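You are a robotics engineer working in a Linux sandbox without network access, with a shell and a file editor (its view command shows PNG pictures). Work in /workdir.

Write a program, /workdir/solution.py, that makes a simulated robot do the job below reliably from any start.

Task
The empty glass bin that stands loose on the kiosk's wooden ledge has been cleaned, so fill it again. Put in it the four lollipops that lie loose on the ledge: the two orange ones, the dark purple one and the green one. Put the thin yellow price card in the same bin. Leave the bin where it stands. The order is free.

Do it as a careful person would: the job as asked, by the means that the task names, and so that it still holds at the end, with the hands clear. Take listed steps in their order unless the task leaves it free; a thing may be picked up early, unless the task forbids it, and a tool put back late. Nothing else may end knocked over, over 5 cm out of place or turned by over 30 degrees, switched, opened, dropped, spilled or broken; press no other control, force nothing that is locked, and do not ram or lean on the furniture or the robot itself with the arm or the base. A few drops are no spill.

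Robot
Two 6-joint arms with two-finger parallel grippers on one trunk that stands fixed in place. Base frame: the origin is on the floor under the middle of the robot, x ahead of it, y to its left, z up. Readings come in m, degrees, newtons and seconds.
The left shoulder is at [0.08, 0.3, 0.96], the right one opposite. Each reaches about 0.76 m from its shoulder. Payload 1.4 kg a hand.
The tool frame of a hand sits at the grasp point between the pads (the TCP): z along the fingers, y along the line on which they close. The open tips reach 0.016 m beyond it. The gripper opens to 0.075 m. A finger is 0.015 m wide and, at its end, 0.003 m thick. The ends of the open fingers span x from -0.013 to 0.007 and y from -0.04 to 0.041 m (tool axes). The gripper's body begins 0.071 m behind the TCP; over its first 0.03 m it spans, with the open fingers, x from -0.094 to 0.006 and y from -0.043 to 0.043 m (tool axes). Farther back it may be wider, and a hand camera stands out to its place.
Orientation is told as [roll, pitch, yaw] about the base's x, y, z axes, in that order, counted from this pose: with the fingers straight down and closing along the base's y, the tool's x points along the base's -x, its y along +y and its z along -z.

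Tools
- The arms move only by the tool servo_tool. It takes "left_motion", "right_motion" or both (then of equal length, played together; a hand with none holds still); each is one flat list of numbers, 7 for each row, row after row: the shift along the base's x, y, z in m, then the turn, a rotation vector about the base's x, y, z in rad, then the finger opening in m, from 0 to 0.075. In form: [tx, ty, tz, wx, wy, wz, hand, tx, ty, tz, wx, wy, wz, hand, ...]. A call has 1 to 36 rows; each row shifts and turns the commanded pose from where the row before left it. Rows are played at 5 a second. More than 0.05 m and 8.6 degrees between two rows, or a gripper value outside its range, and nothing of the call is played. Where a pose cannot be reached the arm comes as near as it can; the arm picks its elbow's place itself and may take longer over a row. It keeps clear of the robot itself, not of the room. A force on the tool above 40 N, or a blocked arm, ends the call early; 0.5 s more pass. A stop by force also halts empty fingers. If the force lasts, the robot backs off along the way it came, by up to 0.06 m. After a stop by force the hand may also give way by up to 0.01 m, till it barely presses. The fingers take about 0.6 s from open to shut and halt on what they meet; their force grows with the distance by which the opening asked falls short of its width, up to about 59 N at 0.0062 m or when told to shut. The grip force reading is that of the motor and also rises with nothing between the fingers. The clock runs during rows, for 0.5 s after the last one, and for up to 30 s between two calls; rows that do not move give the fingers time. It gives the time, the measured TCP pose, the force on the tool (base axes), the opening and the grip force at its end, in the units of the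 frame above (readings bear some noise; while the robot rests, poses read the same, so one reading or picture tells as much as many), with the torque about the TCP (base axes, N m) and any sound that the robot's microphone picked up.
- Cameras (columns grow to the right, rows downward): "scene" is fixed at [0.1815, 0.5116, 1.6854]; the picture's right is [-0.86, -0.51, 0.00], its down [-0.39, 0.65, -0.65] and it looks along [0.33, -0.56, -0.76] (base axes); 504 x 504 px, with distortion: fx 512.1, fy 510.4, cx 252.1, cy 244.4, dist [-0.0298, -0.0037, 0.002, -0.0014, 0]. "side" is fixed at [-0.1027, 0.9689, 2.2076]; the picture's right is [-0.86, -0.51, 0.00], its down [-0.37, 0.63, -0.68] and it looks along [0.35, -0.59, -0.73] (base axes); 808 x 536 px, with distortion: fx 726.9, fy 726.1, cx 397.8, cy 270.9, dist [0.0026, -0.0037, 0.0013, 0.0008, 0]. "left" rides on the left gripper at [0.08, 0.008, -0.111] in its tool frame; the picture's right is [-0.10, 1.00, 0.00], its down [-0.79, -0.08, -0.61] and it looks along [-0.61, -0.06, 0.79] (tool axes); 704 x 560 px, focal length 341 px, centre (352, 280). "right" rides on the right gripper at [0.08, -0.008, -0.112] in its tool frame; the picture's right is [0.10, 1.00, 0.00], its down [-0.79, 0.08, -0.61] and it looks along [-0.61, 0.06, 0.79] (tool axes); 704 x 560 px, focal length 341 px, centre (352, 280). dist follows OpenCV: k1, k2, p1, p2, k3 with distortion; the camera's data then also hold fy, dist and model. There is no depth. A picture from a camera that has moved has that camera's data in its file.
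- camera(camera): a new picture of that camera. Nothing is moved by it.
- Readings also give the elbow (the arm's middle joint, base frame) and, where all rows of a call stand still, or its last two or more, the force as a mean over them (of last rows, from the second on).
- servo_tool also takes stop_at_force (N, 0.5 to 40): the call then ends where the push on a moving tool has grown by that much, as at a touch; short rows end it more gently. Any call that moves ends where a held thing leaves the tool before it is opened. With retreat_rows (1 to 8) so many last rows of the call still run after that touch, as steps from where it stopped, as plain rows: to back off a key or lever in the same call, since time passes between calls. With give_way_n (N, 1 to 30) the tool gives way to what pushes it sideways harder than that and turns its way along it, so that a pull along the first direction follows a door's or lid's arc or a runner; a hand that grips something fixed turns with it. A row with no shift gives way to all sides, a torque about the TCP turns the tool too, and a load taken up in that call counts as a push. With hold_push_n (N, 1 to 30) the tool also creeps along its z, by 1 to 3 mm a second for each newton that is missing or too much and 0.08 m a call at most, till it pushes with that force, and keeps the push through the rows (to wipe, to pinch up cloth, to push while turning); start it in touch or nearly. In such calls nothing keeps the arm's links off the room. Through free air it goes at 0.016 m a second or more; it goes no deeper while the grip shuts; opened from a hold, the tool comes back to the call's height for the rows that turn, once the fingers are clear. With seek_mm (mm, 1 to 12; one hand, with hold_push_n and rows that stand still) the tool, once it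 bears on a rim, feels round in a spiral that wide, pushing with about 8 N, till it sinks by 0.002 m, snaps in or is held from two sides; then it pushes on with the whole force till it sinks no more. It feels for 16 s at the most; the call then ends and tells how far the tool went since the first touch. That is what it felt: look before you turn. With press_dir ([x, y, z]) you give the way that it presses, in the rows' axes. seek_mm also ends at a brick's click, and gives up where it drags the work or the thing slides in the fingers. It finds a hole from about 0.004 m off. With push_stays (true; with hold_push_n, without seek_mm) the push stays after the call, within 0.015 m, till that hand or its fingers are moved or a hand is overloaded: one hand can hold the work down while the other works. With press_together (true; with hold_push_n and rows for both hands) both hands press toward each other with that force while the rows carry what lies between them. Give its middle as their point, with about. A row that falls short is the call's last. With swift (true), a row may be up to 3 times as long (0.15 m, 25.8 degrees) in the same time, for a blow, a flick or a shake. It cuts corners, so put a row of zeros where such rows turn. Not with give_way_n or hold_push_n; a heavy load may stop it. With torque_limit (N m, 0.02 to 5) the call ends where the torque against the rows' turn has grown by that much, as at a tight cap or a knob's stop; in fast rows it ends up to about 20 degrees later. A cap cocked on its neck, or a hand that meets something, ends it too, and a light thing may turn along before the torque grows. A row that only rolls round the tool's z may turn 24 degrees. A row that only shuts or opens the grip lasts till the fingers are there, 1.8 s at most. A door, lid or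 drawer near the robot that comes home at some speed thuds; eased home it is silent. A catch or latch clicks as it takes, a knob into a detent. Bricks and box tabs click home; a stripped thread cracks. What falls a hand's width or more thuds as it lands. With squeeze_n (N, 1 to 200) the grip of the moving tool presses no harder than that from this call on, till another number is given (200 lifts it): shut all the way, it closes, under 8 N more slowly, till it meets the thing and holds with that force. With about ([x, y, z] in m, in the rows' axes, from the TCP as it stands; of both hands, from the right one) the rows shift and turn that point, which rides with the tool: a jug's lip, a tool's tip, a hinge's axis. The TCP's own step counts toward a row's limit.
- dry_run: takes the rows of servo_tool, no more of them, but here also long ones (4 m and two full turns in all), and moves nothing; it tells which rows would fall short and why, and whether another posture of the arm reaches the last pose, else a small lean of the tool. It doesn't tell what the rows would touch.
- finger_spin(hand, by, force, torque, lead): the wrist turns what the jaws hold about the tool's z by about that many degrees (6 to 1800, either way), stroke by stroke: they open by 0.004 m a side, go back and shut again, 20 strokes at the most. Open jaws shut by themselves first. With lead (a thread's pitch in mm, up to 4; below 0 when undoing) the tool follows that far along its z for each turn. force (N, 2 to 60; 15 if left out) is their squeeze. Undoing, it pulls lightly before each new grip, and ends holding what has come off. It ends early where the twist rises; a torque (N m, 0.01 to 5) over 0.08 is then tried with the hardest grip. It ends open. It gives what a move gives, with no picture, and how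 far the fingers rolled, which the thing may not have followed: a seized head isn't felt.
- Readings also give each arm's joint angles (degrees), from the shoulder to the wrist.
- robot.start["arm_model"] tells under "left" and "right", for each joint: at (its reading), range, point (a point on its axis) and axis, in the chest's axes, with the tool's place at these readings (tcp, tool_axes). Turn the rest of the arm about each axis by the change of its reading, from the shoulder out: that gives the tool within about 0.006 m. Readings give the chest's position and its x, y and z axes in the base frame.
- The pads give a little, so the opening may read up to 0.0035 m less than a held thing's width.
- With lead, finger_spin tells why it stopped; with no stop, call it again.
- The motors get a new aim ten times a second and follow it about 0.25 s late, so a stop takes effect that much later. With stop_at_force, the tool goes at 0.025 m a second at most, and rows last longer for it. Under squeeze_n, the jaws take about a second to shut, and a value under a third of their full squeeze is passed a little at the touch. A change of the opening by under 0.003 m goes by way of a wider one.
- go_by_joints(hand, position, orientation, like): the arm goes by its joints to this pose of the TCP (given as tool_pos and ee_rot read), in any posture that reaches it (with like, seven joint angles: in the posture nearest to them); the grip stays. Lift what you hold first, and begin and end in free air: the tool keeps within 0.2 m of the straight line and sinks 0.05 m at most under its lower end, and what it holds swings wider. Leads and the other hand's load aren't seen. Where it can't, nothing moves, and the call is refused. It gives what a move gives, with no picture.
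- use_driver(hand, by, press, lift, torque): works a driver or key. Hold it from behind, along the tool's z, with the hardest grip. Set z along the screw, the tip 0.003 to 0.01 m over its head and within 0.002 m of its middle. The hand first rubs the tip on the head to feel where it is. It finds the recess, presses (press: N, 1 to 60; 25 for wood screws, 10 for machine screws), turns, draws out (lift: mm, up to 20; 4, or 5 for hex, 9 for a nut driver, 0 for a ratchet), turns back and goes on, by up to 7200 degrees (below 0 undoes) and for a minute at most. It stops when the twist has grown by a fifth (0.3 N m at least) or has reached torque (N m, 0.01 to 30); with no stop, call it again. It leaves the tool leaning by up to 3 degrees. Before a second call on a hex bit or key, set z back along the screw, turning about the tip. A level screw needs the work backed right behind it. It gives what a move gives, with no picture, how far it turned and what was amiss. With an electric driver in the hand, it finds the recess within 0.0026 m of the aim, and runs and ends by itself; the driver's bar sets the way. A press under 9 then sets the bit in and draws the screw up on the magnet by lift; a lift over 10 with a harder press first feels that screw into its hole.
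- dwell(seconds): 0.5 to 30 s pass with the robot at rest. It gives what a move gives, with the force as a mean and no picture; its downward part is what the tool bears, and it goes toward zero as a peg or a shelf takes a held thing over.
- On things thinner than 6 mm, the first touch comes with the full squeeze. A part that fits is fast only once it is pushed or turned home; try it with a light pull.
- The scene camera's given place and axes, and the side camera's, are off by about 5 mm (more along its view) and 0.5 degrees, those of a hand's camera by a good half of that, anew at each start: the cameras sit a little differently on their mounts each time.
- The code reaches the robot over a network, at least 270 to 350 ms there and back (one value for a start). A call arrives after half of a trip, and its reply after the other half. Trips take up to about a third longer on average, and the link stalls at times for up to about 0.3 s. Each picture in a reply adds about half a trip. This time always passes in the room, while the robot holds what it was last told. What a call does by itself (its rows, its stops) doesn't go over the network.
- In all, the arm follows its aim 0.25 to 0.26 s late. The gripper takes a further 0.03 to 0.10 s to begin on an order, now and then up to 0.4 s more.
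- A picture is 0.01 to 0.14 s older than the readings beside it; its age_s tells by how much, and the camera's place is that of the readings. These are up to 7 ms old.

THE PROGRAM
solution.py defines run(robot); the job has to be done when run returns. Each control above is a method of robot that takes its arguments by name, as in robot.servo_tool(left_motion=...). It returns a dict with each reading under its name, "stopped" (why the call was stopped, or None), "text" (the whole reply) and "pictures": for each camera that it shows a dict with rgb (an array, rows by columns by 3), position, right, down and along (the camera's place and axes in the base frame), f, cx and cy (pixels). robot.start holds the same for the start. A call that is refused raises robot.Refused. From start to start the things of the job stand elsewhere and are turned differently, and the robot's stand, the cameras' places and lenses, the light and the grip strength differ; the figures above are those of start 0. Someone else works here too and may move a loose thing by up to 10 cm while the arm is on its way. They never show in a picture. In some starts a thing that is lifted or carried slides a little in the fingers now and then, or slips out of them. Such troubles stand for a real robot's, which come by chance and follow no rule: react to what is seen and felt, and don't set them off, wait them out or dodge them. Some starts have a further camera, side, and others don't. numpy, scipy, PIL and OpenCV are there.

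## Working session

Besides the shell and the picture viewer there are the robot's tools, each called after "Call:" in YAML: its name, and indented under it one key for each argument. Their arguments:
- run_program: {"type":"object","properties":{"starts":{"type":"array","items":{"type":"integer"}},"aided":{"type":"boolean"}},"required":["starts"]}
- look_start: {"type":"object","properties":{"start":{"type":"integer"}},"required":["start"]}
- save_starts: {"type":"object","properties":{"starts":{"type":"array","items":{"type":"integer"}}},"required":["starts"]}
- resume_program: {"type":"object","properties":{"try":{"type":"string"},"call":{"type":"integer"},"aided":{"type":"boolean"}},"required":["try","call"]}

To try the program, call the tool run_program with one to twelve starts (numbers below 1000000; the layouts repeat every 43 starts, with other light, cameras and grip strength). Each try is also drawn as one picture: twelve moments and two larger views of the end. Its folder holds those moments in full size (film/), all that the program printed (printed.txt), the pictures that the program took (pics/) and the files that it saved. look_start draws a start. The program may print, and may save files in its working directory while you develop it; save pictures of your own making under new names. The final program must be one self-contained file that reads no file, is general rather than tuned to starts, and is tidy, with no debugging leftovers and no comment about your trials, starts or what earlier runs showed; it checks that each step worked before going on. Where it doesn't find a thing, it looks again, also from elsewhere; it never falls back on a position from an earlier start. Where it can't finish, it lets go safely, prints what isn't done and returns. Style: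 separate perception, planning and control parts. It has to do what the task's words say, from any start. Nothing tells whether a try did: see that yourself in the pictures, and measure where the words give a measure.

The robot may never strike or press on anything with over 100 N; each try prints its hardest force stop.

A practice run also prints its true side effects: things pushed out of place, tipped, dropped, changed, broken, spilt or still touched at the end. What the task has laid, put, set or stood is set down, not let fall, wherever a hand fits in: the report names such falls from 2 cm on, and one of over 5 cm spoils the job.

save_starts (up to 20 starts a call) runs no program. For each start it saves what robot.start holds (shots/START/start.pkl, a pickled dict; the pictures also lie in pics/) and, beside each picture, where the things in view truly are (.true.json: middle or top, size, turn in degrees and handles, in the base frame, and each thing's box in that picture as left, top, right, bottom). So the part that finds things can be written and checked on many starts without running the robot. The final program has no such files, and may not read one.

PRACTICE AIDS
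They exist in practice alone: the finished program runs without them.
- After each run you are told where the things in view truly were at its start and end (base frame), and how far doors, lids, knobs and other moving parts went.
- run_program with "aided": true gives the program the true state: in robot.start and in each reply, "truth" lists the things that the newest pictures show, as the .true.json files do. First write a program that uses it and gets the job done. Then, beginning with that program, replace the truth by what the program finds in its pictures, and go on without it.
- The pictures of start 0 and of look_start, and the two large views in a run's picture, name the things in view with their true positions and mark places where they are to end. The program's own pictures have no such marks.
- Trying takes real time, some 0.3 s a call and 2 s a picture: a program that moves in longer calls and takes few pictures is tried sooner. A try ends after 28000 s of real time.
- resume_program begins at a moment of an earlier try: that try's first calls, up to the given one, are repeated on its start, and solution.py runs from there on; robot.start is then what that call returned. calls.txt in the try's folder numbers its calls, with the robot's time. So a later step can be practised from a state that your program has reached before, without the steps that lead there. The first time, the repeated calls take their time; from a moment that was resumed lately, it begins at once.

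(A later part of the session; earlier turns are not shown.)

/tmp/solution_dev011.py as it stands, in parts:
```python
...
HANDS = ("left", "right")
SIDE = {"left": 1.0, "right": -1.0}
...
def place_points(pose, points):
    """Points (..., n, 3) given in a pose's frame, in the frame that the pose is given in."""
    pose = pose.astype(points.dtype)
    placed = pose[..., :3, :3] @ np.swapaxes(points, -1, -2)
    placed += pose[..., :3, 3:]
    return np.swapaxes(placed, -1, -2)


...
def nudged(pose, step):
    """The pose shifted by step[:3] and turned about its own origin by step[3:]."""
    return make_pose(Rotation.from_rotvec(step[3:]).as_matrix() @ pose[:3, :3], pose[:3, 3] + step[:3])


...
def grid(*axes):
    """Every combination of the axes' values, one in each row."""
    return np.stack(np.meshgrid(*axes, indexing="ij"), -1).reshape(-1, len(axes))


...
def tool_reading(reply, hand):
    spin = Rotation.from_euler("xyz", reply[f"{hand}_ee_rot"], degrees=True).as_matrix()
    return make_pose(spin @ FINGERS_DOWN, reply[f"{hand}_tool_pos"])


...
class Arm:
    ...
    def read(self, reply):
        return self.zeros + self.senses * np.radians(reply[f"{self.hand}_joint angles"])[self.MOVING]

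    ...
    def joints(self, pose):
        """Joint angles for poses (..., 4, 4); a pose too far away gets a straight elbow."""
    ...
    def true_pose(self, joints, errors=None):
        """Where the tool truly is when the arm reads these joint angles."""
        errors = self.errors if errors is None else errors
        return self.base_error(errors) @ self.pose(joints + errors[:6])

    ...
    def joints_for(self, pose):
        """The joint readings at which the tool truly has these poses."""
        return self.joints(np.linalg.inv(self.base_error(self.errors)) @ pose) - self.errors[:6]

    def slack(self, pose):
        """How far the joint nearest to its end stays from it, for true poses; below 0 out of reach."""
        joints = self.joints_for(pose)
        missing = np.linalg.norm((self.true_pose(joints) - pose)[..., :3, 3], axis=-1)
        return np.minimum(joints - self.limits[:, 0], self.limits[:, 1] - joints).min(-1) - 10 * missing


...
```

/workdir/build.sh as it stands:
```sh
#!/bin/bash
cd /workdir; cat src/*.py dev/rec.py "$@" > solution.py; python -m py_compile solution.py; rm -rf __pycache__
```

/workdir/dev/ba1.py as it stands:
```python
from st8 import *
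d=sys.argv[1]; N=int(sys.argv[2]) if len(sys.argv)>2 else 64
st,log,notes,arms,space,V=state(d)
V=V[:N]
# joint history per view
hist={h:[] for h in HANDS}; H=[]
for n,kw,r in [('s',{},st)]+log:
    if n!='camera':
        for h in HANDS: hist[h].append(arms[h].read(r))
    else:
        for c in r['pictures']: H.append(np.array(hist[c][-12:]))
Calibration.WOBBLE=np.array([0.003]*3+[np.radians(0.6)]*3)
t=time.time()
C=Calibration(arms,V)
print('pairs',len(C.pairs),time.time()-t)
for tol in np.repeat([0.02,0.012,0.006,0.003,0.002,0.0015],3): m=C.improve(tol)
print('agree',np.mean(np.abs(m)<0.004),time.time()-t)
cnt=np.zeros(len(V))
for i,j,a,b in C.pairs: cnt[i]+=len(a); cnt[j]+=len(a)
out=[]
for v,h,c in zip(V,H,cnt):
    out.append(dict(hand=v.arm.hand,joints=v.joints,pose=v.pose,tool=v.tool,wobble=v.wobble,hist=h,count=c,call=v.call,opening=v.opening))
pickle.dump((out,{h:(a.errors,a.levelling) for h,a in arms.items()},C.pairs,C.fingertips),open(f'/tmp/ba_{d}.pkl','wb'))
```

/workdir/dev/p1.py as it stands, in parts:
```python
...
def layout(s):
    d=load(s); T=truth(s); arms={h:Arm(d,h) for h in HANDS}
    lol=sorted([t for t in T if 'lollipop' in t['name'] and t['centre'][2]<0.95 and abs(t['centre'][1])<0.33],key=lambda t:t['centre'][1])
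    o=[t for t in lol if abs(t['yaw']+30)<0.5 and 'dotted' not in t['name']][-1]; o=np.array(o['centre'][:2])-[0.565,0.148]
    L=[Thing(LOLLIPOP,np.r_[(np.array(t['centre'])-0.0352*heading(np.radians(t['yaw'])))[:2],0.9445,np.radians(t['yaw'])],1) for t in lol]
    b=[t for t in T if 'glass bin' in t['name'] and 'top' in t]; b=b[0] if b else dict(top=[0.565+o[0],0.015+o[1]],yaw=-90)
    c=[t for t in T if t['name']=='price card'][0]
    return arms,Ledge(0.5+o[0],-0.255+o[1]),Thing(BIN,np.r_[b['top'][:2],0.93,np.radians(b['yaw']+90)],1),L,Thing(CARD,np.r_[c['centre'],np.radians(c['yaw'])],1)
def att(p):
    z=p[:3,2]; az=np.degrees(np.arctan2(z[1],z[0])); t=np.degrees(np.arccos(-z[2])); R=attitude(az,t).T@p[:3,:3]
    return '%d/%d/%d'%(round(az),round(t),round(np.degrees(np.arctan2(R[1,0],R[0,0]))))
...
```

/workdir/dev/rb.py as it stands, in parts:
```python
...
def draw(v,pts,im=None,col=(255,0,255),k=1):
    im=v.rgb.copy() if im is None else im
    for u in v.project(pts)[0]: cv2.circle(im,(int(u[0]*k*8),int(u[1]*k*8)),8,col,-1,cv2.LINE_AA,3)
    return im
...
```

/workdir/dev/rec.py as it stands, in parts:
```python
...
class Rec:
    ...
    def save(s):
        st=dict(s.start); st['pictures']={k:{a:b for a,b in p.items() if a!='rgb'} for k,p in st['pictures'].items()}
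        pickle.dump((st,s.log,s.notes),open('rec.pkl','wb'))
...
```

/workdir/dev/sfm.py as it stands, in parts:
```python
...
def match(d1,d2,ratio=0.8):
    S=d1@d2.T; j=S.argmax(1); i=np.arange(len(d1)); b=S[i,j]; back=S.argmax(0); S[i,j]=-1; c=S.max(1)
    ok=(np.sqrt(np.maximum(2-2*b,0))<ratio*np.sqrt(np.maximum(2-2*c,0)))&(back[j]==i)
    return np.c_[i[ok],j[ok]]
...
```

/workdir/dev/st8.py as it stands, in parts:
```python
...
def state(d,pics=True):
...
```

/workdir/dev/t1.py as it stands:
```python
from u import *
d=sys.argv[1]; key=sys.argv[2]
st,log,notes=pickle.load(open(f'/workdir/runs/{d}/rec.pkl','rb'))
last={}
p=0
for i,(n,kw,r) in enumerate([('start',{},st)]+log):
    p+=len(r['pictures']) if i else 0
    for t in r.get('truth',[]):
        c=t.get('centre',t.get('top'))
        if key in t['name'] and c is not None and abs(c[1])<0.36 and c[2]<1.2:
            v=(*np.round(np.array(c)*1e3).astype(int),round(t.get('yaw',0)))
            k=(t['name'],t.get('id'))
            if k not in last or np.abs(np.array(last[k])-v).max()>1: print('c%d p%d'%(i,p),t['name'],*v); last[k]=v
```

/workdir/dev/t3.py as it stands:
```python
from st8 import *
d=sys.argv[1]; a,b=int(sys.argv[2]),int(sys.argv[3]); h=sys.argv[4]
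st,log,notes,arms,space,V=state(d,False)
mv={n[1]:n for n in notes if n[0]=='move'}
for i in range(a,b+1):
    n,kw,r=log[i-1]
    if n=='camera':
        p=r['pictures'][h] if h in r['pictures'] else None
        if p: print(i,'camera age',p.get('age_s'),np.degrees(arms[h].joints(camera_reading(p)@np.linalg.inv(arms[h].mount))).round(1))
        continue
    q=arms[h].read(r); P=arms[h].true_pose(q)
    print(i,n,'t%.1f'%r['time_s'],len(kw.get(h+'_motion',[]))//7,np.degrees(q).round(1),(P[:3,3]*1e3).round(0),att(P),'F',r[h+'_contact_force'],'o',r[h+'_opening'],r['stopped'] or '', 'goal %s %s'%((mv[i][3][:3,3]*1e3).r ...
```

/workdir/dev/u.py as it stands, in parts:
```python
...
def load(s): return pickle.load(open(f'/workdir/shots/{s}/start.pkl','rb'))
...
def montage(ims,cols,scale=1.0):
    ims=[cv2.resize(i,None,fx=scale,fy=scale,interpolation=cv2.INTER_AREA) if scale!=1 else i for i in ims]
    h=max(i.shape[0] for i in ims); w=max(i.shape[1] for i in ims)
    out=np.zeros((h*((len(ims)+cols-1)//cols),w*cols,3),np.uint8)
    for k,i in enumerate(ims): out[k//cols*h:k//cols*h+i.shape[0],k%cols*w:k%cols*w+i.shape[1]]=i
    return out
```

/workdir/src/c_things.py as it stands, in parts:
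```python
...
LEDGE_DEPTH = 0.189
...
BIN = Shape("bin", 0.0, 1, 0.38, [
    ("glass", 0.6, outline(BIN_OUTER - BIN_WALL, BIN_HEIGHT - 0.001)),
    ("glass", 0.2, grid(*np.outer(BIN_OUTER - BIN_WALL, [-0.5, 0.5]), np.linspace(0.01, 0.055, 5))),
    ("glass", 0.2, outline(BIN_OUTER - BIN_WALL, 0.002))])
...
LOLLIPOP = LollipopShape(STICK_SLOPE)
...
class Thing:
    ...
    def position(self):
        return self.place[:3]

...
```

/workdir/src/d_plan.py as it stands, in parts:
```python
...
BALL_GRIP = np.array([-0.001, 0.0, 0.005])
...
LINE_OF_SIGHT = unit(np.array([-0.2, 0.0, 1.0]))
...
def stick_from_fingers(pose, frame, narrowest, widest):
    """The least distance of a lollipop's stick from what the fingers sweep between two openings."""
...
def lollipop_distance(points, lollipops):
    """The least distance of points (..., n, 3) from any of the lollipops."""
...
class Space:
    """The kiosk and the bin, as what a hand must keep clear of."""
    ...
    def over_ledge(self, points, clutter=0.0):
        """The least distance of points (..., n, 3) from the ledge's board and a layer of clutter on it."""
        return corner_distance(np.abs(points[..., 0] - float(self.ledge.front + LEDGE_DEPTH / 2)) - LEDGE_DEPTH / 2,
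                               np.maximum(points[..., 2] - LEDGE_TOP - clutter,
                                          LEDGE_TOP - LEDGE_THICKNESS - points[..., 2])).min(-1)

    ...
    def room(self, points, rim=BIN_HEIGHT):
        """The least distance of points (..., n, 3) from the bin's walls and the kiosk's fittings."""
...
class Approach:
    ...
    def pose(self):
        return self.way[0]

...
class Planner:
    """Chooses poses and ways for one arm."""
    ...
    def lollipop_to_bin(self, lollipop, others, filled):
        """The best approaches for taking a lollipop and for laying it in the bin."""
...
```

View /workdir/v/m.png

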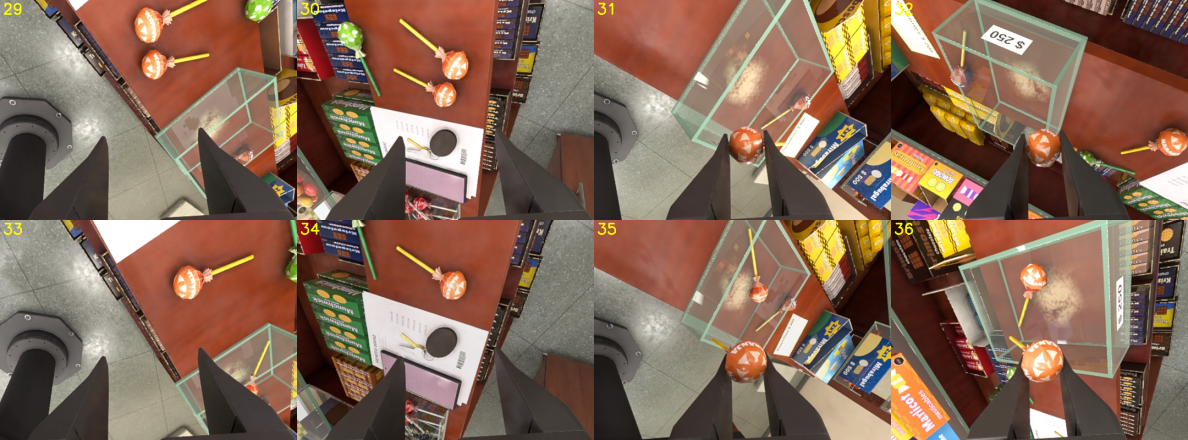

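```bash
cd /workdir/dev; cat > t2.py <<'E'
from st8 import *
from rb import draw,grey
st,log,notes,arms,space,V=state('017_start98')
for c in (74,84,85): print(c,log[c-1][2]['text'][:300].replace('\n',' | '))
ims=[]
for k in (31,32,33,43,45,46):
    v=V[k-1]; im=v.rgb.copy()
    for cue,w,pts in BIN.layers: im=draw(v,place_points(space.bin.frame,pts),im,(255,0,255))
    for x in (0,LEDGE_DEPTH): im=draw(v,grid([space.ledge.front+x],np.linspace(-0.3,0.4,100),[0.93]),im,(0,255,255))
    ims.append(im[:420,50:650])
save('m.png',montage(ims,3,0.8))
E
OMP_NUM_THREADS=1 python t2.py; python t3.py 017_start98 126 136 left
```

```text
74 time_s: 209.8 | left_tool_pos: [0.5669, 0.1369, 1.0585] | left_ee_rot: [-33.9, -21.3, 25.3] | left_contact_force: [-9.6, 1.9, -8.1] | left_moment: [0.05, -0.11, -0.05] | left_opening: 0.0279 | left_grip_force: 27.4 | left_joint angles: [10.3, 40.7, 0.0, 39.0, 63.9, 73.9, 34.3] | left_elbow: [0.248, 0.2669, 1.1599] | 
84 time_s: 230.0 | left_tool_pos: [0.5279, 0.0832, 1.0457] | left_ee_rot: [21.5, -7.4, -116.5] | left_contact_force: [-2.9, 1.3, -3.3] | left_moment: [0.0, -0.04, 0.06] | left_opening: 0.0749 | left_grip_force: 0.0 | left_joint angles: [27.6, 47.1, 0.0, 24.6, 86.6, 83.5, -86.2] | left_elbow: [0.2478, 0.2013, 1.1426] | l
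85 time_s: 236.4 | left_tool_pos: [0.5369, 0.2448, 1.0294] | left_ee_rot: [18.1, -1.2, -110.7] | left_contact_force: [1.0, -1.2, -0.8] | left_moment: [-0.04, 0.11, 0.09] | left_opening: 0.0749 | left_grip_force: 0.1 | left_joint angles: [10.2, 31.3, 0.0, 55.5, 75.6, 85.6, -99.6] | left_elbow: [0.2129, 0.2723, 1.1857] | 
126 camera age 0.136 [ -18.5   38.6   31.4   66.1   -7.5 -103.4]
127 servo_tool t382.5 29 [-10.7  45.3  18.1  67.    8.8  98.7] [ 641.  204. 1075.] -25/40/90 F [-3.9, 0.1, -2.3] o 0.0748  goal [ 638.  205. 1057.] -26/38/90 
128 camera age 0.109 [-10.7  45.6  18.1  68.2   8.8  98.8]
129 servo_tool t389.9 30 [ -6.2  36.8  43.   46.2  -7.2 -98.1] [ 646.  211. 1043.] 4/44/-88 F [-9.0, 1.0, -5.3] o 0.0748  goal [ 650.  210. 1057.] 3/41/-88 
130 camera age 0.127 [ -6.2  37.   42.7  46.4  -7.3 -98.1]
131 servo_tool t398.5 28 [-2.8 50.5  5.1 87.4  3.2 92.9] [ 599.  305. 1056.] -11/27/88 F [-0.8, -0.3, -1.4] o 0.0748  goal [ 600.  305. 1053.] -10/29/90 
132 camera age 0.122 [-2.7 52.4  0.5 89.4  3.3 92.9]
133 servo_tool t400.6 3 [-9.6 41.8 23.5 74.3  5.7 97.8] [ 604.  231. 1055.] -22/30/90 F [5.6, -1.7, 2.2] o 0.0748  goal [ 599.  233. 1053.] -22/29/90 
134 camera age 0.136 [-9.6 40.4 24.3 73.9  5.8 97.8]
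135 servo_tool t402.8 3 [-16.6  40.6  27.5  71.9   7.   99.1] [ 591.  161. 1046.] -31/30/89 F [-10.1, 3.8, -6.2] o 0.0748  goal [ 595.  160. 1054.] -31/31/90 
136 camera age 0.117 [-16.5  40.8  27.1  72.1   7.1  99.1]
```

View /workdir/v/m.png

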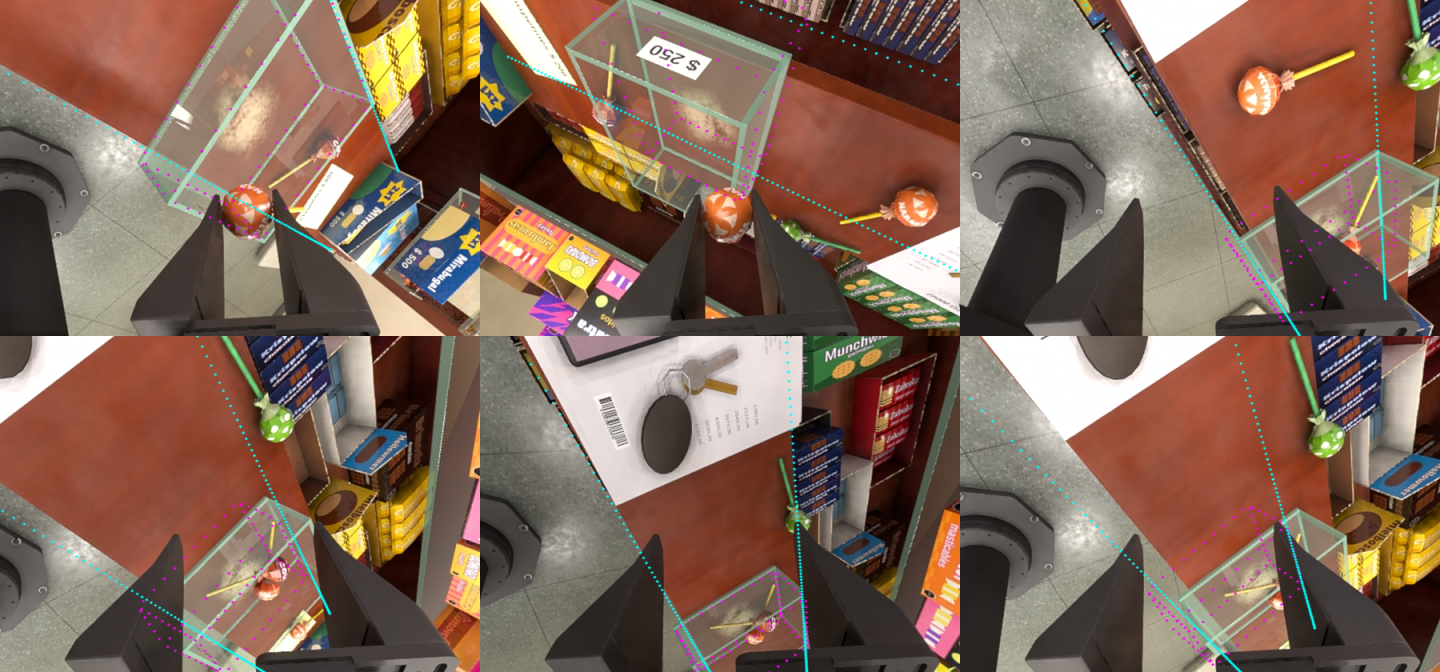

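```bash
cd /workdir/dev; cat > t4.py <<'E'
from st8 import *
d=sys.argv[1]; h=sys.argv[2]
st,log,notes,arms,space,V=state(d,False)
a=arms[h]
for c in map(int,sys.argv[3:]):
    prev=[r for n,kw,r in log[:c-1] if n!='camera'][-1]
    n,kw,r=log[c-1]
    rows=np.reshape(kw[h+'_motion'],(-1,7)); P=tool_reading(prev,h)
    print('call',c,'dt',r['time_s']-prev['time_s'],'rows',len(rows),[l for l in r['text'].split('\n') if not re.match(r'(left|right|time|chest)',l)])
    Q=[]
    for row in rows:
        P=nudged(P,row[:6]); Q.append(np.degrees(a.joints(P)))
    Q=np.array(Q)
    for j in (0,1,2,3,5): print('  j%d'%j,' '.join('%4d'%x for x in np.round(Q[:,j])),'-> %.1f'%np.degrees(a.read(r))[j])
E
python t4.py 017_start98 left 74 84 85 127 131 133
```

```text
call 74 dt 6.600000000000023 rows 22 []
  j0  -14  -12  -12  -12  -12  -11  -11  -11  -11  -11  -11  -11  -11  -11  -11  -11  -11  -11  -10  -10  -10  -10 -> -10.3
  j1   45   47   47   47   47   47   47   47   47   47   47   47   47   47   47   47   45   43   42   40   39   37 -> 40.7
  j2   18   14   14   15   15   15   16   16   16   16   17   17   17   18   18   18   20   22   24   26   28   30 -> 25.2
  j3   81   85   83   82   81   80   78   77   76   75   73   72   71   70   69   67   66   65   64   62   61   60 -> 63.9
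  j5  105  103   96   89   82   75   68   61   54   47   40   33   26   19   12    5   -1   -8  -15  -22  -29  -35 -> -34.3
call 84 dt 4.900000000000006 rows 20 []
  j0  -24  -25  -26  -27  -28  -28  -28  -28  -28  -28  -28  -28  -28  -28  -28  -28  -28  -28  -26  -24 -> -27.6
  j1   47   48   48   49   49   49   48   48   47   47   46   46   46   45   45   45   44   44   42   40 -> 47.1
  j2   25   23   21   19   17   16   16   17   17   17   17   18   18   18   18   19   19   19   24   29 -> 10.8
  j3   54   56   59   61   63   65   66   68   69   71   72   73   75   76   78   79   81   82   75   69 -> 86.6
  j5  -15  -10   -4    2    7   13   20   26   32   39   45   51   58   64   70   77   83   90   96  103 -> 86.2
call 85 dt 6.400000000000006 rows 7 []
  j0  -25  -23  -20  -18  -15  -13  -10 -> -10.2
  j1   45   43   40   38   35   33   30 -> 31.3
  j2   15   20   24   29   33   38   42 -> 41.7
  j3   85   83   81   80   78   76   75 -> 75.6
  j5   88   90   92   94   96   98  100 -> 99.6
call 127 dt 16.399999999999977 rows 29 []
  j0  -17  -16  -14  -13  -11  -10  -10  -10  -11  -11  -11  -12  -12  -13  -13  -13  -14  -14  -15  -15  -15  -16  -16  -17  -16  -14  -13  -12  -11 -> -10.7
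  j1   39   40   42   43   44   45   46   46   46   46   47   47   47   48   48   48   49   49   49   49   50   50   50   50   48   47   45   44   43 -> 45.3
  j2   30   27   25   23   20   18   16   16   16   15   15   15   14   14   13   13   13   12   12   12   12   11   11   11   14   17   19   22   24 -> 18.1
  j3   67   68   69   70   71   73   73   73   73   72   72   72   72   72   72   72   72   72   72   72   72   72   71   71   70   69   67   66   64 -> 67.0
  j5  -95  -87  -79  -71  -63  -55  -47  -41  -35  -28  -22  -15   -9   -3    4   10   17   23   29   36   42   49   55   61   69   76   84   92  100 -> 98.7
call 131 dt 8.600000000000023 rows 28 []
  j0   -6   -6   -6   -6   -6   -5   -5   -5   -5   -5   -5   -5   -4   -4   -4   -4   -4   -4   -4   -4   -4   -4   -4   -3   -3   -3   -3   -3 -> -2.8
  j1   36   37   37   37   37   37   38   38   38   38   39   39   39   39   40   40   40   41   41   41   42   42   42   42   43   43   43   43 -> 50.5
  j2   43   42   41   41   40   39   38   38   37   36   35   34   33   32   31   30   29   28   27   26   26   25   24   23   22   21   21   20 -> 5.1
  j3   47   48   49   50   51   52   53   55   56   57   58   60   61   62   63   65   66   67   68   70   71   72   73   74   75   76   77   78 -> 87.4
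  j5  -91  -84  -77  -70  -64  -57  -50  -43  -36  -30  -23  -16   -9   -2    4   11   18   25   32   39   45   52   59   66   73   80   86   93 -> 92.9
call 133 dt 2.1000000000000227 rows 3 []
  j0   -5   -8  -10 -> -9.6
  j1   47   44   41 -> 41.8
  j2   12   19   26 -> 23.5
  j3   83   79   74 -> 74.3
  j5   94   96   98 -> 97.8
```

```bash
cd /workdir/dev; cat mkres.py; cat ed.py; cp ../solution.py /tmp/sol_017.py; cat > x1.py <<'E'
def run(robot):
    import numpy as np
    np.set_printoptions(linewidth=200,suppress=True,precision=2)
    for k in range(10):
        p=robot.camera(camera='left')['pictures']['left']
        print('pic',k,p.get('age_s'),np.array(p['position'])*1e3,np.array(p['along'])*57.3)
    for k in range(6):
        r=robot.dwell(seconds=0.5)
        print(r['time_s'],r['left_joint angles'],r['left_contact_force'])
E
cp x1.py ../solution.py
```

```text
"""usage: mkres.py run experiment.py : solution.py that restores the calibration of that run (or 'raw')"""
import pickle,sys,base64,subprocess,re
if sys.argv[1]=='raw':
    st=pickle.load(open('/workdir/shots/8/start.pkl','rb')); cal=None; b=None
    st['pictures']={k:{a:b for a,b in p.items() if a!='rgb'} for k,p in st['pictures'].items()}
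else:
    st,log,notes=pickle.load(open(f'/workdir/runs/{sys.argv[1]}/rec.pkl','rb'))
    cal=[n for n in notes if n[0]=='cal'][-1][1:3]
    b=[l for l in open(f'/workdir/runs/{sys.argv[1]}/dbg.txt') if 'find bin' in l][-1]
    b=[float(x) for x in re.search(r'find bin \d+ \[(.*?)\]',b).group(1).split()]
st={k:v for k,v in st.items() if k not in('truth','text')}
blob=base64.b64encode(pickle.dumps((st,cal,b))).decode()
open('/tmp/res.py','w').write(f'''
import base64
def restored(robot):
    st,cal,b=pickle.loads(base64.b64decode("{blob}"))
    now=robot.start; robot.start=st; job=Job(robot)
    for h in job.hands:
        h.reply=now; h.asked_opening=float(np.clip(now[h.name+"_opening"],0,0.075))
        if cal: h.arm.errors,h.arm.levelling=cal[0][h.name]
    if cal: job.space=Space(Ledge(*cal[1]),Thing(BIN,np.array(b),1))
    return job
def true_card(r):
    t=[t for t in r['truth'] if t['name']=='price card']
    return np.r_[np.array(t[0]['centre'])*1e3,t[0]['yaw']] if t else np.full(4,np.nan)
''')
subprocess.run(['/workdir/build.sh','/tmp/res.py','/workdir/dev/'+sys.argv[2]])
def sub(s,a,b):
    assert s.count(a)==1,(s.count(a),a); return s.replace(a,b)
def between(s,a,b,new):
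    i=s.index(a); j=s.index(b,i); return s[:i]+new+s[j:]
class F:
    def __init__(s,p): s.p='/workdir/'+p; s.s=open(s.p).read()
    def sub(s,a,b): s.s=sub(s.s,a,b); return s
    def between(s,a,b,n): s.s=between(s.s,a,b,n); return s
    def save(s): open(s.p,'w').write(s.s)
```

Call:
resume_program:
  try: "017_start98"
  call: 74

```text
start 98: the program ran to its end; ended at 221 s after 16 calls; force stops 0; side effects: lolly ledge is still touched; picture: runs/018_start98/film.png
truly, at the start (base frame, m): price card middle [0.612, -0.146, 0.931], turned 11.0 degrees; $ 250 glass bin top [0.615, 0.065, 0.934], turned -90.0 degrees; lollipop middle [0.615, 0.198, 0.939], turned -30.0 degrees; lollipop middle [0.634, 0.241, 0.939], turned -15.0 degrees; lollipop middle [0.626, -0.04, 0.939], turned 160.0 degrees; dotted lollipop middle [0.726, 0.221, 0.939], turned 96.0 degrees; taped note middle [0.547, -0.375, 0.878]; key fob middle [0.617, 0.341, 0.936], turned -125.0 degrees; chocolate wafer middle [0.607, -0.237, 0.941], turned -4.0 degrees; chocolate wafer middle [0.607, -0.237, 0.957], turned -4.0 degrees; sealed wafer carton middle [0.632, -0.349, 0.958], turned -94.0 degrees; wrapped toffee middle [0.606, -0.347, 1.038], turned 75.0 degrees; blue wafer carton middle [0.64, -0.239, 0.964], turned -94.0 degrees; delivery note middle [0.652, 0.369, 0.93]; brass door key middle [0.658, 0.358, 0.932], turned to -0.0 degrees (shut -35.0, open 100.0); steel door key middle [0.66, 0.367, 0.934], turned to 0.0 degrees (shut -35.0, open 100.0)
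truly, at the end (base frame, m): price card middle [0.612, -0.146, 0.931], turned 11.0 degrees; $ 250 glass bin top [0.615, 0.065, 0.934], turned -90.0 degrees; lollipop middle [0.596, 0.144, 1.043], turned 20.0 degrees; lollipop middle [0.634, 0.241, 0.939], turned -15.0 degrees; lollipop middle [0.626, -0.04, 0.939], turned 160.0 degrees; dotted lollipop middle [0.726, 0.221, 0.939], turned 96.0 degrees; glass bin middle [0.615, 0.065, 0.962], turned -90.0 degrees; key fob middle [0.617, 0.341, 0.936], turned -125.0 degrees; brass door key middle [0.658, 0.358, 0.932], turned to -0.0 degrees (shut -35.0, open 100.0); steel door key middle [0.66, 0.367, 0.934], turned to 0.0 degrees (shut -35.0, open 100.0); delivery note middle [0.652, 0.369, 0.93]; delivery note middle [0.658, 0.376, 0.931]; chocolate tablet middle [0.793, 0.163, 0.875], turned 0.0 degrees; chocolate tablet middle [0.793, 0.184, 0.875], turned 0.0 degrees; taped note middle [0.547, -0.375, 0.878]; chocolate tablet middle [0.793, 0.205, 0.875], turned 0.0 degrees
truly, parts that move: brass door key turns from -35 (shut) to 100 (open) degrees: -0 at the start, -0 to -0 on the way, -0 at the end; steel door key turns from -35 (shut) to 100 (open) degrees: 0 at the start, 0 to 0 on the way, 0 at the end
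pic 0 0.126 [ 440.2  153.2 1109. ] [ 52.78  -5.91 -21.52]
pic 1 0.119 [ 440.7  153.1 1111.1] [ 52.97  -5.92 -21.02]
pic 2 0.139 [ 440.7  153.1 1111.2] [ 52.98  -5.92 -21.01]
pic 3 0.126 [ 440.7  153.1 1111.2] [ 52.99  -5.92 -20.99]
pic 4 0.109 [ 440.7  153.2 1111.3] [ 52.99  -5.92 -20.98]
pic 5 0.14 [ 440.7  153.2 1111.3] [ 53.    -5.91 -20.97]
pic 6 0.123 [ 440.8  153.2 1111.4] [ 53.    -5.91 -20.95]
pic 7 0.14 [ 440.8  153.2 1111.5] [ 53.01  -5.91 -20.94]
pic 8 0.117 [ 440.8  153.2 1111.5] [ 53.01  -5.91 -20.93]
pic 9 0.13 [ 440.6  153.2 1111.6] [ 53.01  -5.93 -20.92]
214.0 [10.3, 40.8, 0.0, 39.0, 64.1, 73.9, 34.4] [-3.3, -0.3, -4.4]
215.3 [10.3, 40.8, 0.0, 39.0, 64.1, 73.9, 34.4] [-2.6, -0.6, -2.6]
216.7 [10.3, 40.7, 0.0, 39.0, 64.1, 73.9, 34.4] [-2.1, 0.1, -3.3]
218.0 [10.3, 40.7, 0.0, 39.0, 64.1, 73.9, 34.4] [-2.4, 0.3, -3.5]
219.3 [10.3, 40.7, 0.0, 38.9, 64.1, 73.9, 34.4] [-2.3, 0.5, -3.4]
220.7 [10.3, 40.7, 0.0, 38.9, 64.1, 73.9, 34.4] [-2.2, -0.3, -3.4]
```

```bash
cd /workdir/dev; ls ../runs/018_start98/pics | head -20; cat > t5.py <<'E'
from u import *
fs=sorted([f for f in glob.glob('/workdir/runs/018_start98/pics/*left.png')],key=lambda f:int(os.path.basename(f).split('_')[0]))[-10:]
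g=[cv2.imread(f,0)[:260].astype(np.float32) for f in fs]
o=cv2.imread(sorted(glob.glob('/workdir/runs/017_start98/pics/*.png'),key=lambda f:int(os.path.basename(f).split('_')[0]))[-1],0)
for f,x in zip(fs,g): print(os.path.basename(f),np.round(cv2.phaseCorrelate(g[-1],x)[0],1))
E
python t5.py
```

```text
095_left.json
095_left.png
096_left.json
096_left.png
097_left.json
097_left.png
098_left.json
098_left.png
099_left.json
099_left.png
100_left.json
100_left.png
101_left.json
101_left.png
102_left.json
102_left.png
103_left.json
103_left.png
105_left.json
105_left.png
095_left.png [-8.1 15.9]
096_left.png [-0.3  1.5]
097_left.png [-0.3  1.3]
098_left.png [-0.3  1.1]
099_left.png [-0.2  0.9]
100_left.png [-0.2  0.8]
101_left.png [-0.1  0.5]
102_left.png [-0.1  0.3]
103_left.png [-0.   0.2]
105_left.png [0. 0.]
```

```bash
cd /workdir/dev; export OMP_NUM_THREADS=1; (python ba1.py 017_start65 60 & python ba1.py 017_start69 60; wait; python ba1.py 017_start46 60 & python ba1.py 017_start74 60; wait) >/dev/null
cat > ba3.py <<'E'
from st8 import *
for d in sys.argv[1:]:
    st,log,notes,arms,space,V=state(d,False)
    out,cal,_,_=pickle.load(open(f'/tmp/ba_{d}.pkl','rb'))
    for h,a in arms.items(): a.errors,a.levelling=cal[h]
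    for hand in HANDS:
        a=arms[hand]; R=[]
        for k,o in enumerate(out):
            if o['hand']!=hand or o['count']<500: continue
            dq=np.degrees(a.joints_for(o['tool'])-o['joints'])
            # error of the point 0.2 m along the line of sight
            M=a.true_pose(o['joints']); pt=a.mount[:3,3]+0.22*LINE_OF_SIGHT
            e=(place_points(o['tool'],pt[None])-place_points(M,pt[None]))[0]*1e3
            R.append([k+1,dq[0],dq[1:4].sum(),dq[4],dq[5],*e,np.degrees(o['joints'][2])])
        R=np.array(R); big=np.abs(R[:,2])>1.0
        print(d,hand,'errors',np.degrees(a.errors[:6]).round(1),'rms yaw,pitch,wy,roll',R[~big,1:5].std(0).round(2),'xyz',R[~big,5:8].std(0).round(1),'big:',[(int(r[0]),round(r[2],1),int(r[8])) for r in R[big]])
E
python ba3.py 017_start98 017_start94 017_start65 017_start69 017_start46 017_start74 | sed 's/np.float64//g'
```

```text
017_start98 left errors [ 0.   0.7 -1.  -2.2  0.7  2.6] rms yaw,pitch,wy,roll [0.14 0.16 0.11 0.12] xyz [1.  1.4 0.8] big: [(32, (3.5), 25), (33, (2.5), 42), (43, (2.8), 18), (45, (-1.3), 0), (46, (4.6), 24)]
017_start98 right errors [-0.3  0.2 -0.3 -1.  -0.9 -1.1] rms yaw,pitch,wy,roll [0.15 0.09 0.13 0.06] xyz [0.7 1.2 0.6] big: []
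017_start94 left errors [ 0.6  0.4 -0.   4.2  0.9  4.4] rms yaw,pitch,wy,roll [0.16 0.1  0.11 0.08] xyz [0.9 1.6 1. ] big: [(32, (-1.0), 22)]
017_start94 right errors [-0.1  0.2 -0.2 -0.5 -0.9  3.6] rms yaw,pitch,wy,roll [0.13 0.11 0.16 0.08] xyz [0.8 1.1 0.8] big: []
017_start65 left errors [-0.8  0.5 -0.1 -2.2 -2.4 -0.9] rms yaw,pitch,wy,roll [0.13 0.1  0.13 0.08] xyz [0.7 1.2 0.6] big: []
017_start65 right errors [ 0.3  0.2  0.   1.5  1.9 -0.9] rms yaw,pitch,wy,roll [0.18 0.1  0.12 0.1 ] xyz [0.6 1.4 0.6] big: []
017_start69 left errors [ 0.4  0.7  0.   2.4 -0.5  1.5] rms yaw,pitch,wy,roll [0.15 0.09 0.13 0.05] xyz [0.6 1.5 0.7] big: []
017_start69 right errors [-0.   0.5  0.1 -1.5 -1.7  1.7] rms yaw,pitch,wy,roll [0.11 0.09 0.12 0.05] xyz [0.6 1.1 0.5] big: []
017_start46 left errors [ 0.2 -0.   0.3  1.7  1.   5.1] rms yaw,pitch,wy,roll [0.15 0.06 0.08 0.08] xyz [0.8 1.4 0.5] big: []
017_start46 right errors [ 0.1  0.3 -0.1 -0.2  0.7  1.9] rms yaw,pitch,wy,roll [0.15 0.21 0.13 0.21] xyz [0.9 1.2 0.6] big: []
017_start74 left errors [ 0.1  0.8 -0.2  0.2  1.9  1.7] rms yaw,pitch,wy,roll [0.12 0.09 0.12 0.08] xyz [0.7 1.2 0.5] big: []
017_start74 right errors [-0.2  0.2  0.1  0.9  0.3  0.8] rms yaw,pitch,wy,roll [0.17 0.11 0.13 0.15] xyz [0.7 1.5 0.8] big: []
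```

```bash
cd /workdir/dev; cat p1.py | head -40; cat p5.py; python t3.py 017_start98 187 196 left; python t1.py 017_start98 dotted
```

```text
from u import *
import time
src()
np.set_printoptions(linewidth=200,suppress=True,precision=3)
def layout(s):
    d=load(s); T=truth(s); arms={h:Arm(d,h) for h in HANDS}
    lol=sorted([t for t in T if 'lollipop' in t['name'] and t['centre'][2]<0.95 and abs(t['centre'][1])<0.33],key=lambda t:t['centre'][1])
    o=[t for t in lol if abs(t['yaw']+30)<0.5 and 'dotted' not in t['name']][-1]; o=np.array(o['centre'][:2])-[0.565,0.148]
    L=[Thing(LOLLIPOP,np.r_[(np.array(t['centre'])-0.0352*heading(np.radians(t['yaw'])))[:2],0.9445,np.radians(t['yaw'])],1) for t in lol]
    b=[t for t in T if 'glass bin' in t['name'] and 'top' in t]; b=b[0] if b else dict(top=[0.565+o[0],0.015+o[1]],yaw=-90)
    c=[t for t in T if t['name']=='price card'][0]
    return arms,Ledge(0.5+o[0],-0.255+o[1]),Thing(BIN,np.r_[b['top'][:2],0.93,np.radians(b['yaw']+90)],1),L,Thing(CARD,np.r_[c['centre'],np.radians(c['yaw'])],1)
def att(p):
    z=p[:3,2]; az=np.degrees(np.arctan2(z[1],z[0])); t=np.degrees(np.arccos(-z[2])); R=attitude(az,t).T@p[:3,:3]
    return '%d/%d/%d'%(round(az),round(t),round(np.degrees(np.arctan2(R[1,0],R[0,0]))))
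if __name__=='__main__':
  for s in map(int,sys.argv[1:]):
    arms,ledge,b,L,card=layout(s); sp=Space(ledge,b); filled=[]; out=''; t0=time.time()
    while L:
        l=min(L,key=lambda l:l.position[0]); L.remove(l); h='left' if l.position[1]>b.position[1] else 'right'
        P=Planner(arms[h],sp); r=P.lollipop_to_bin(l,L,filled)
        
        f=r[1].pose@np.linalg.inv(r[0].pose)@l.frame; filled.append(Thing(LOLLIPOP,np.r_[f[:2,3],0.9485,np.arctan2(f[1,0],f[0,0])],1))
        out+=f' | {h[0]} {att(r[0].pose)} {r[0].cost:.1f}>{att(r[1].pose)} {r[1].cost:.1f} d{(f[2,3]-0.9485)*1e3:.0f}'
    print(s,out,'%.0fs'%(time.time()-t0),flush=True)
exec(open('p1.py').read().split("if __name__")[0])
for s in map(int,sys.argv[1:]):
    arms,ledge,b,L,card=layout(s); sp=Space(ledge,b); filled=[]; out=''; t0=time.time()
    while L:
        l=min(L,key=lambda l:l.position[0]); L.remove(l)
        R={h:Planner(arms[h],sp).lollipop_to_bin(l,L,filled) for h in HANDS}; h=min(R,key=lambda h:R[h][0].cost+R[h][1].cost); r=R[h]
        o=R['left' if h=='right' else 'right']
        f=r[1].pose@np.linalg.inv(r[0].pose)@l.frame; filled.append(Thing(LOLLIPOP,np.r_[f[:2,3],0.9485,np.arctan2(f[1,0],f[0,0])],1))
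        cl=stick_from_fingers(r[0].pose,l.frame,np.asarray(0.029),r[0].opening)
        out+=f' | {h[0]} {att(r[0].pose)} {r[0].cost:.0f} c{cl*1e3:.0f}>{att(r[1].pose)} {r[1].cost:.0f} d{(f[2,3]-0.9485)*1e3:.0f} ({o[0].cost+o[1].cost:.0f})'
    print(s,out,'%.0fs'%(time.time()-t0),flush=True)
187 camera age 0.14 [  -8.5   44.6   24.9   60.9  -12.8 -104. ]
188 servo_tool t586.1 19 [-9.5 41.6 40.7 29.5  2.9 21.4] [ 675.  204. 1029.] -14/58/22 F [-6.7, 1.5, -2.8] o 0.0378  goal [ 676.  204. 1025.] -14/58/23 
189 servo_tool t587.1 1 [-9.6 41.5 41.1 28.8  2.8 21.4] [ 675.  203. 1029.] -14/58/22 F [4.4, 0.0, 1.9] o 0.0378  goal [ 676.  204. 1025.] -14/58/23 
190 servo_tool t589.6 8 [-9.9 60.2 21.8 30.2  2.6 21.4] [726. 192. 963.] -14/57/22 F [-4.9, 2.2, 0.4] o 0.0378  goal [727. 191. 963.] -14/58/23 
191 servo_tool t591.3 3 [-9.9 66.8 12.5 31.8  2.7 21.4] [740. 190. 951.] -14/58/23 F [10.2, -1.6, 0.6] o 0.0378  goal [736. 189. 952.] -14/58/23 
192 servo_tool t592.3 1 [-10.   64.1  16.6  28.2   2.5  21.4] [742. 189. 963.] -14/61/23 F [-1.2, 0.6, 0.6] o 0.0378  goal [736. 189. 952.] -14/58/23 
193 servo_tool t593.4 1 [-10.   65.1  14.2  29.4   2.4  21.4] [744. 189. 966.] -13/61/23 F [-8.2, 2.1, -0.9] o 0.0378   
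194 servo_tool t596.7 6 [-10.   64.8  16.   27.8   2.5  21.4] [744. 188. 961.] -14/61/23 F [-2.6, 1.0, -1.4] o 0.0001   
195 servo_tool t598.7 5 [-10.   64.6  16.4  27.6   2.5  21.4] [744. 188. 961.] -14/61/23 F [-2.0, 0.5, -0.9] o 0.0377   
196 servo_tool t601.5 9 [-9.4 41.6 42.3 27.2  3.3 21.8] [ 678.  204. 1025.] -14/58/23 F [3.8, -0.9, -0.9] o 0.0377  goal [ 676.  204. 1025.] -14/58/23 
c0 p0 dotted lollipop 726 221 939 96
c191 p64 dotted lollipop 746 218 931 145
```

```bash
cd /workdir/dev; cat > p7.py <<'E'
exec(open('p1.py').read().split("if __name__")[0])
def terms(P,take,l,others):
    o=take.opening; way=take.way; pts=P.hand(o)
    return dict(elbow=np.degrees(P.arm.joints_for(take.pose)[2]),slack=np.degrees(P.arm.slack(way).min()),room=1e3*P.space.room(place_points(way,pts)).min(),
      cam=1e3*P.space.over_ledge(place_points(way,P.camera)).min(),desc=1e3*stick_from_fingers(way[:3],l.frame,o,o).min(),clos=1e3*stick_from_fingers(take.pose,l.frame,np.asarray(0.029),o),
      lift=1e3*(take.pose[2,3]-(l.position-take.pose[:3,:3]@BALL_GRIP)[2]),op=1e3*o,nb=min(99,1e3*lollipop_distance(place_points(way[:3],pts),others).min()))
if __name__=='__main__':
  for s in map(int,sys.argv[1:]):
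    arms,ledge,b,L,card=layout(s); sp=Space(ledge,b); filled=[]
    while L:
        l=min(L,key=lambda l:l.position[0]); L.remove(l)
        hs=[h for h in HANDS if SIDE[h]*l.position[1]>-0.2]
        R={h:Planner(arms[h],sp).lollipop_to_bin(l,L,filled) for h in hs}; h=min(R,key=lambda h:R[h][0].cost+R[h][1].cost); r=R[h]
        f=r[1].pose@np.linalg.inv(r[0].pose)@l.frame; filled.append(Thing(LOLLIPOP,np.r_[f[:2,3],0.9485,np.arctan2(f[1,0],f[0,0])],1))
        t=terms(Planner(arms[h],sp),r[0],l,L); pe=np.degrees(arms[h].joints_for(r[1].way)[:,2].min())
        if r[0].cost>5 or t['elbow']<26 or pe<24: print(s,'F%.2f'%ledge.front,h[0],'at %3d %4d %4d'%(1e3*(l.position[0]-ledge.front),1e3*l.position[1],np.degrees(l.place[3])),att(r[0].pose).ljust(11),'%4.0f'%r[0].cost,' '.join('%s %.0f'%kv for kv in t.items()),'| put',att(r[1].pose),'%.0f e%.0f f%.0f'%(r[1].cost,pe,r[1].fall*1e3),flush=True)
E
export OMP_NUM_THREADS=1; (python p7.py $(seq 0 21) > /tmp/a.txt & python p7.py $(seq 22 42) > /tmp/b.txt; wait); cat /tmp/a.txt /tmp/b.txt
```

```text
0 F0.50 l at 150  165  -59 -45/44/5       2 elbow 25 slack 13 room 12 cam 27 desc 17 clos 7 lift 1 op 50 nb 99 | put -19/48/52 10 e40 f24
1 F0.50 r at 129 -121 -104 23/42/-10      2 elbow 41 slack 24 room 23 cam 35 desc 9 clos 1 lift 3 op 50 nb 99 | put 71/55/-17 4 e22 f11
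4 F0.45 l at 180  170  -95 30/50/-12      5 elbow 42 slack 17 room 8 cam 12 desc 5 clos 1 lift 3 op 41 nb 99 | put -48/51/-4 7 e37 f11
5 F0.50 l at  49  200  -14 13/52/-5       2 elbow 88 slack 60 room 23 cam 86 desc 8 clos 2 lift 1 op 44 nb 55 | put -32/40/-10 7 e22 f18
5 F0.50 r at 104 -156  -79 -32/45/10      5 elbow 41 slack 13 room 10 cam 31 desc 5 clos -1 lift 3 op 46 nb 99 | put 19/41/21 12 e27 f31
5 F0.50 l at 125  219  -17 17/35/3        3 elbow 23 slack 11 room 10 cam 55 desc 8 clos 2 lift 1 op 42 nb 99 | put -53/44/27 10 e26 f25
6 F0.50 l at  22  -74  -16 2/59/5         1 elbow 52 slack 20 room 17 cam 110 desc 16 clos 6 lift 1 op 50 nb 99 | put -7/49/-5 6 e24 f15
8 F0.55 r at 125 -156  -74 -26/58/-14     7 elbow 26 slack 14 room 10 cam 13 desc 5 clos -2 lift 4 op 50 nb 99 | put 58/56/-2 12 e25 f21
9 F0.50 r at 165  -96  -88 20/49/-14      9 elbow 33 slack 16 room 5 cam 19 desc 3 clos -1 lift 4 op 45 nb 99 | put 75/56/-2 10 e30 f18
10 F0.50 r at 122 -218  172 -28/55/-12     6 elbow 60 slack 47 room 7 cam 15 desc 12 clos 8 lift 3 op 38 nb 99 | put -4/55/27 5 e32 f11
12 F0.55 l at 109  -52  160 7/75/13        3 elbow 20 slack 8 room 14 cam 21 desc 9 clos 3 lift 2 op 44 nb 99 | put 0/60/-11 6 e51 f12
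12 F0.55 l at 179  185   96 -18/56/18      8 elbow 23 slack 11 room 11 cam 3 desc 6 clos 2 lift 5 op 43 nb 99 | put -66/55/18 9 e23 f19
14 F0.45 l at 125  200    0 -24/25/4       1 elbow 31 slack 13 room 18 cam 77 desc 12 clos 3 lift 1 op 49 nb 99 | put -10/29/-19 7 e24 f4
16 F0.50 l at 121  246    8 19/70/16       6 elbow 88 slack 56 room 8 cam 11 desc 17 clos 8 lift 5 op 51 nb 99 | put 0/52/1 11 e33 f24
18 F0.50 l at 158  161  -75 -45/46/10      2 elbow 25 slack 13 room 16 cam 24 desc 12 clos 4 lift 3 op 47 nb 99 | put -6/35/-9 8 e24 f22
19 F0.50 l at  49  200  -14 -16/36/5       1 elbow 69 slack 39 room 19 cam 92 desc 19 clos 10 lift 1 op 48 nb 64 | put -10/36/-6 8 e22 f19
19 F0.50 r at 164 -180  149 -19/46/-1      1 elbow 22 slack 10 room 19 cam 20 desc 18 clos 7 lift 0 op 52 nb 99 | put -6/57/17 7 e27 f18
21 F0.50 l at  49  200  -14 1/38/-2        1 elbow 71 slack 39 room 18 cam 100 desc 16 clos 6 lift 1 op 50 nb 53 | put -9/38/-2 9 e24 f22
22 F0.55 l at  34  215  -29 9/55/-13       5 elbow 85 slack 60 room 30 cam 100 desc 7 clos 0 lift 4 op 48 nb -0 | put -20/46/-11 6 e26 f16
22 F0.55 l at  57  -66   -2 15/75/7        6 elbow 28 slack 16 room 9 cam 66 desc 10 clos 6 lift 0 op 38 nb 99 | put -55/58/14 14 e27 f36
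22 F0.55 l at 132  186   43 -3/56/-9       5 elbow 52 slack 21 room 10 cam 15 desc 5 clos -2 lift 2 op 47 nb 99 | put -6/48/-2 12 e22 f28
23 F0.50 l at 123  277   22 39/44/-15      7 elbow 45 slack 12 room 6 cam 29 desc 8 clos 4 lift 4 op 38 nb 99 | put 23/44/12 8 e26 f14
23 F0.50 r at 138 -133   86 -31/50/12      4 elbow 24 slack 12 room 18 cam 12 desc 5 clos -0 lift 4 op 50 nb 99 | put 35/58/-14 13 e25 f32
24 F0.45 l at  49  150  -14 -21/26/8       1 elbow 63 slack 20 room 19 cam 99 desc 17 clos 7 lift 2 op 50 nb 38 | put -38/31/-33 7 e24 f7
26 F0.55 l at 159  179  -69 -30/53/11      5 elbow 23 slack 11 room 11 cam 6 desc 8 clos 1 lift 3 op 46 nb 99 | put 7/45/4 9 e29 f18
28 F0.55 r at 122 -148  -84 41/53/-8      19 elbow 39 slack 27 room 3 cam 4 desc 1 clos -2 lift 2 op 38 nb 99 | put 53/57/-38 17 e28 f38
29 F0.50 r at 113 -103  -41 11/43/18      10 elbow 48 slack 15 room 6 cam 51 desc 3 clos -1 lift 5 op 40 nb 99 | put 22/40/30 8 e40 f14
33 F0.50 r at 136 -136   73 -31/51/15      6 elbow 30 slack 17 room 12 cam 12 desc 4 clos -1 lift 5 op 52 nb 99 | put 11/57/-2 11 e28 f25
34 F0.55 r at  49  150  -14 9/75/11        2 elbow 37 slack 22 room 18 cam 74 desc 13 clos 4 lift 2 op 49 nb 51 | put 52/45/-25 10 e23 f26
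34 F0.55 r at 109 -166  -90 36/54/-10      9 elbow 52 slack 40 room 4 cam 5 desc 5 clos 0 lift 3 op 44 nb 99 | put 55/52/-34 12 e27 f32
35 F0.50 r at 143 -197  116 -32/47/-3      2 elbow 25 slack 13 room 14 cam 20 desc 7 clos 1 lift 1 op 45 nb 99 | put -7/54/10 6 e28 f11
36 F0.50 l at 125  200    0 -17/34/-3      1 elbow 26 slack 14 room 17 cam 55 desc 17 clos 7 lift 1 op 51 nb 99 | put -23/38/-29 10 e24 f16
38 F0.50 r at 148 -207  119 -35/50/-10     3 elbow 25 slack 12 room 12 cam 13 desc 7 clos 2 lift 3 op 43 nb 99 | put 0/54/-13 4 e24 f11
39 F0.50 l at 169  156  -83 -42/48/10      4 elbow 26 slack 14 room 10 cam 18 desc 5 clos 0 lift 2 op 42 nb 99 | put -37/44/13 11 e28 f19
40 F0.45 r at 160 -213  108 -42/51/-11     6 elbow 41 slack 15 room 8 cam 11 desc 6 clos 0 lift 3 op 46 nb 99 | put 51/49/-19 3 e40 f3
```

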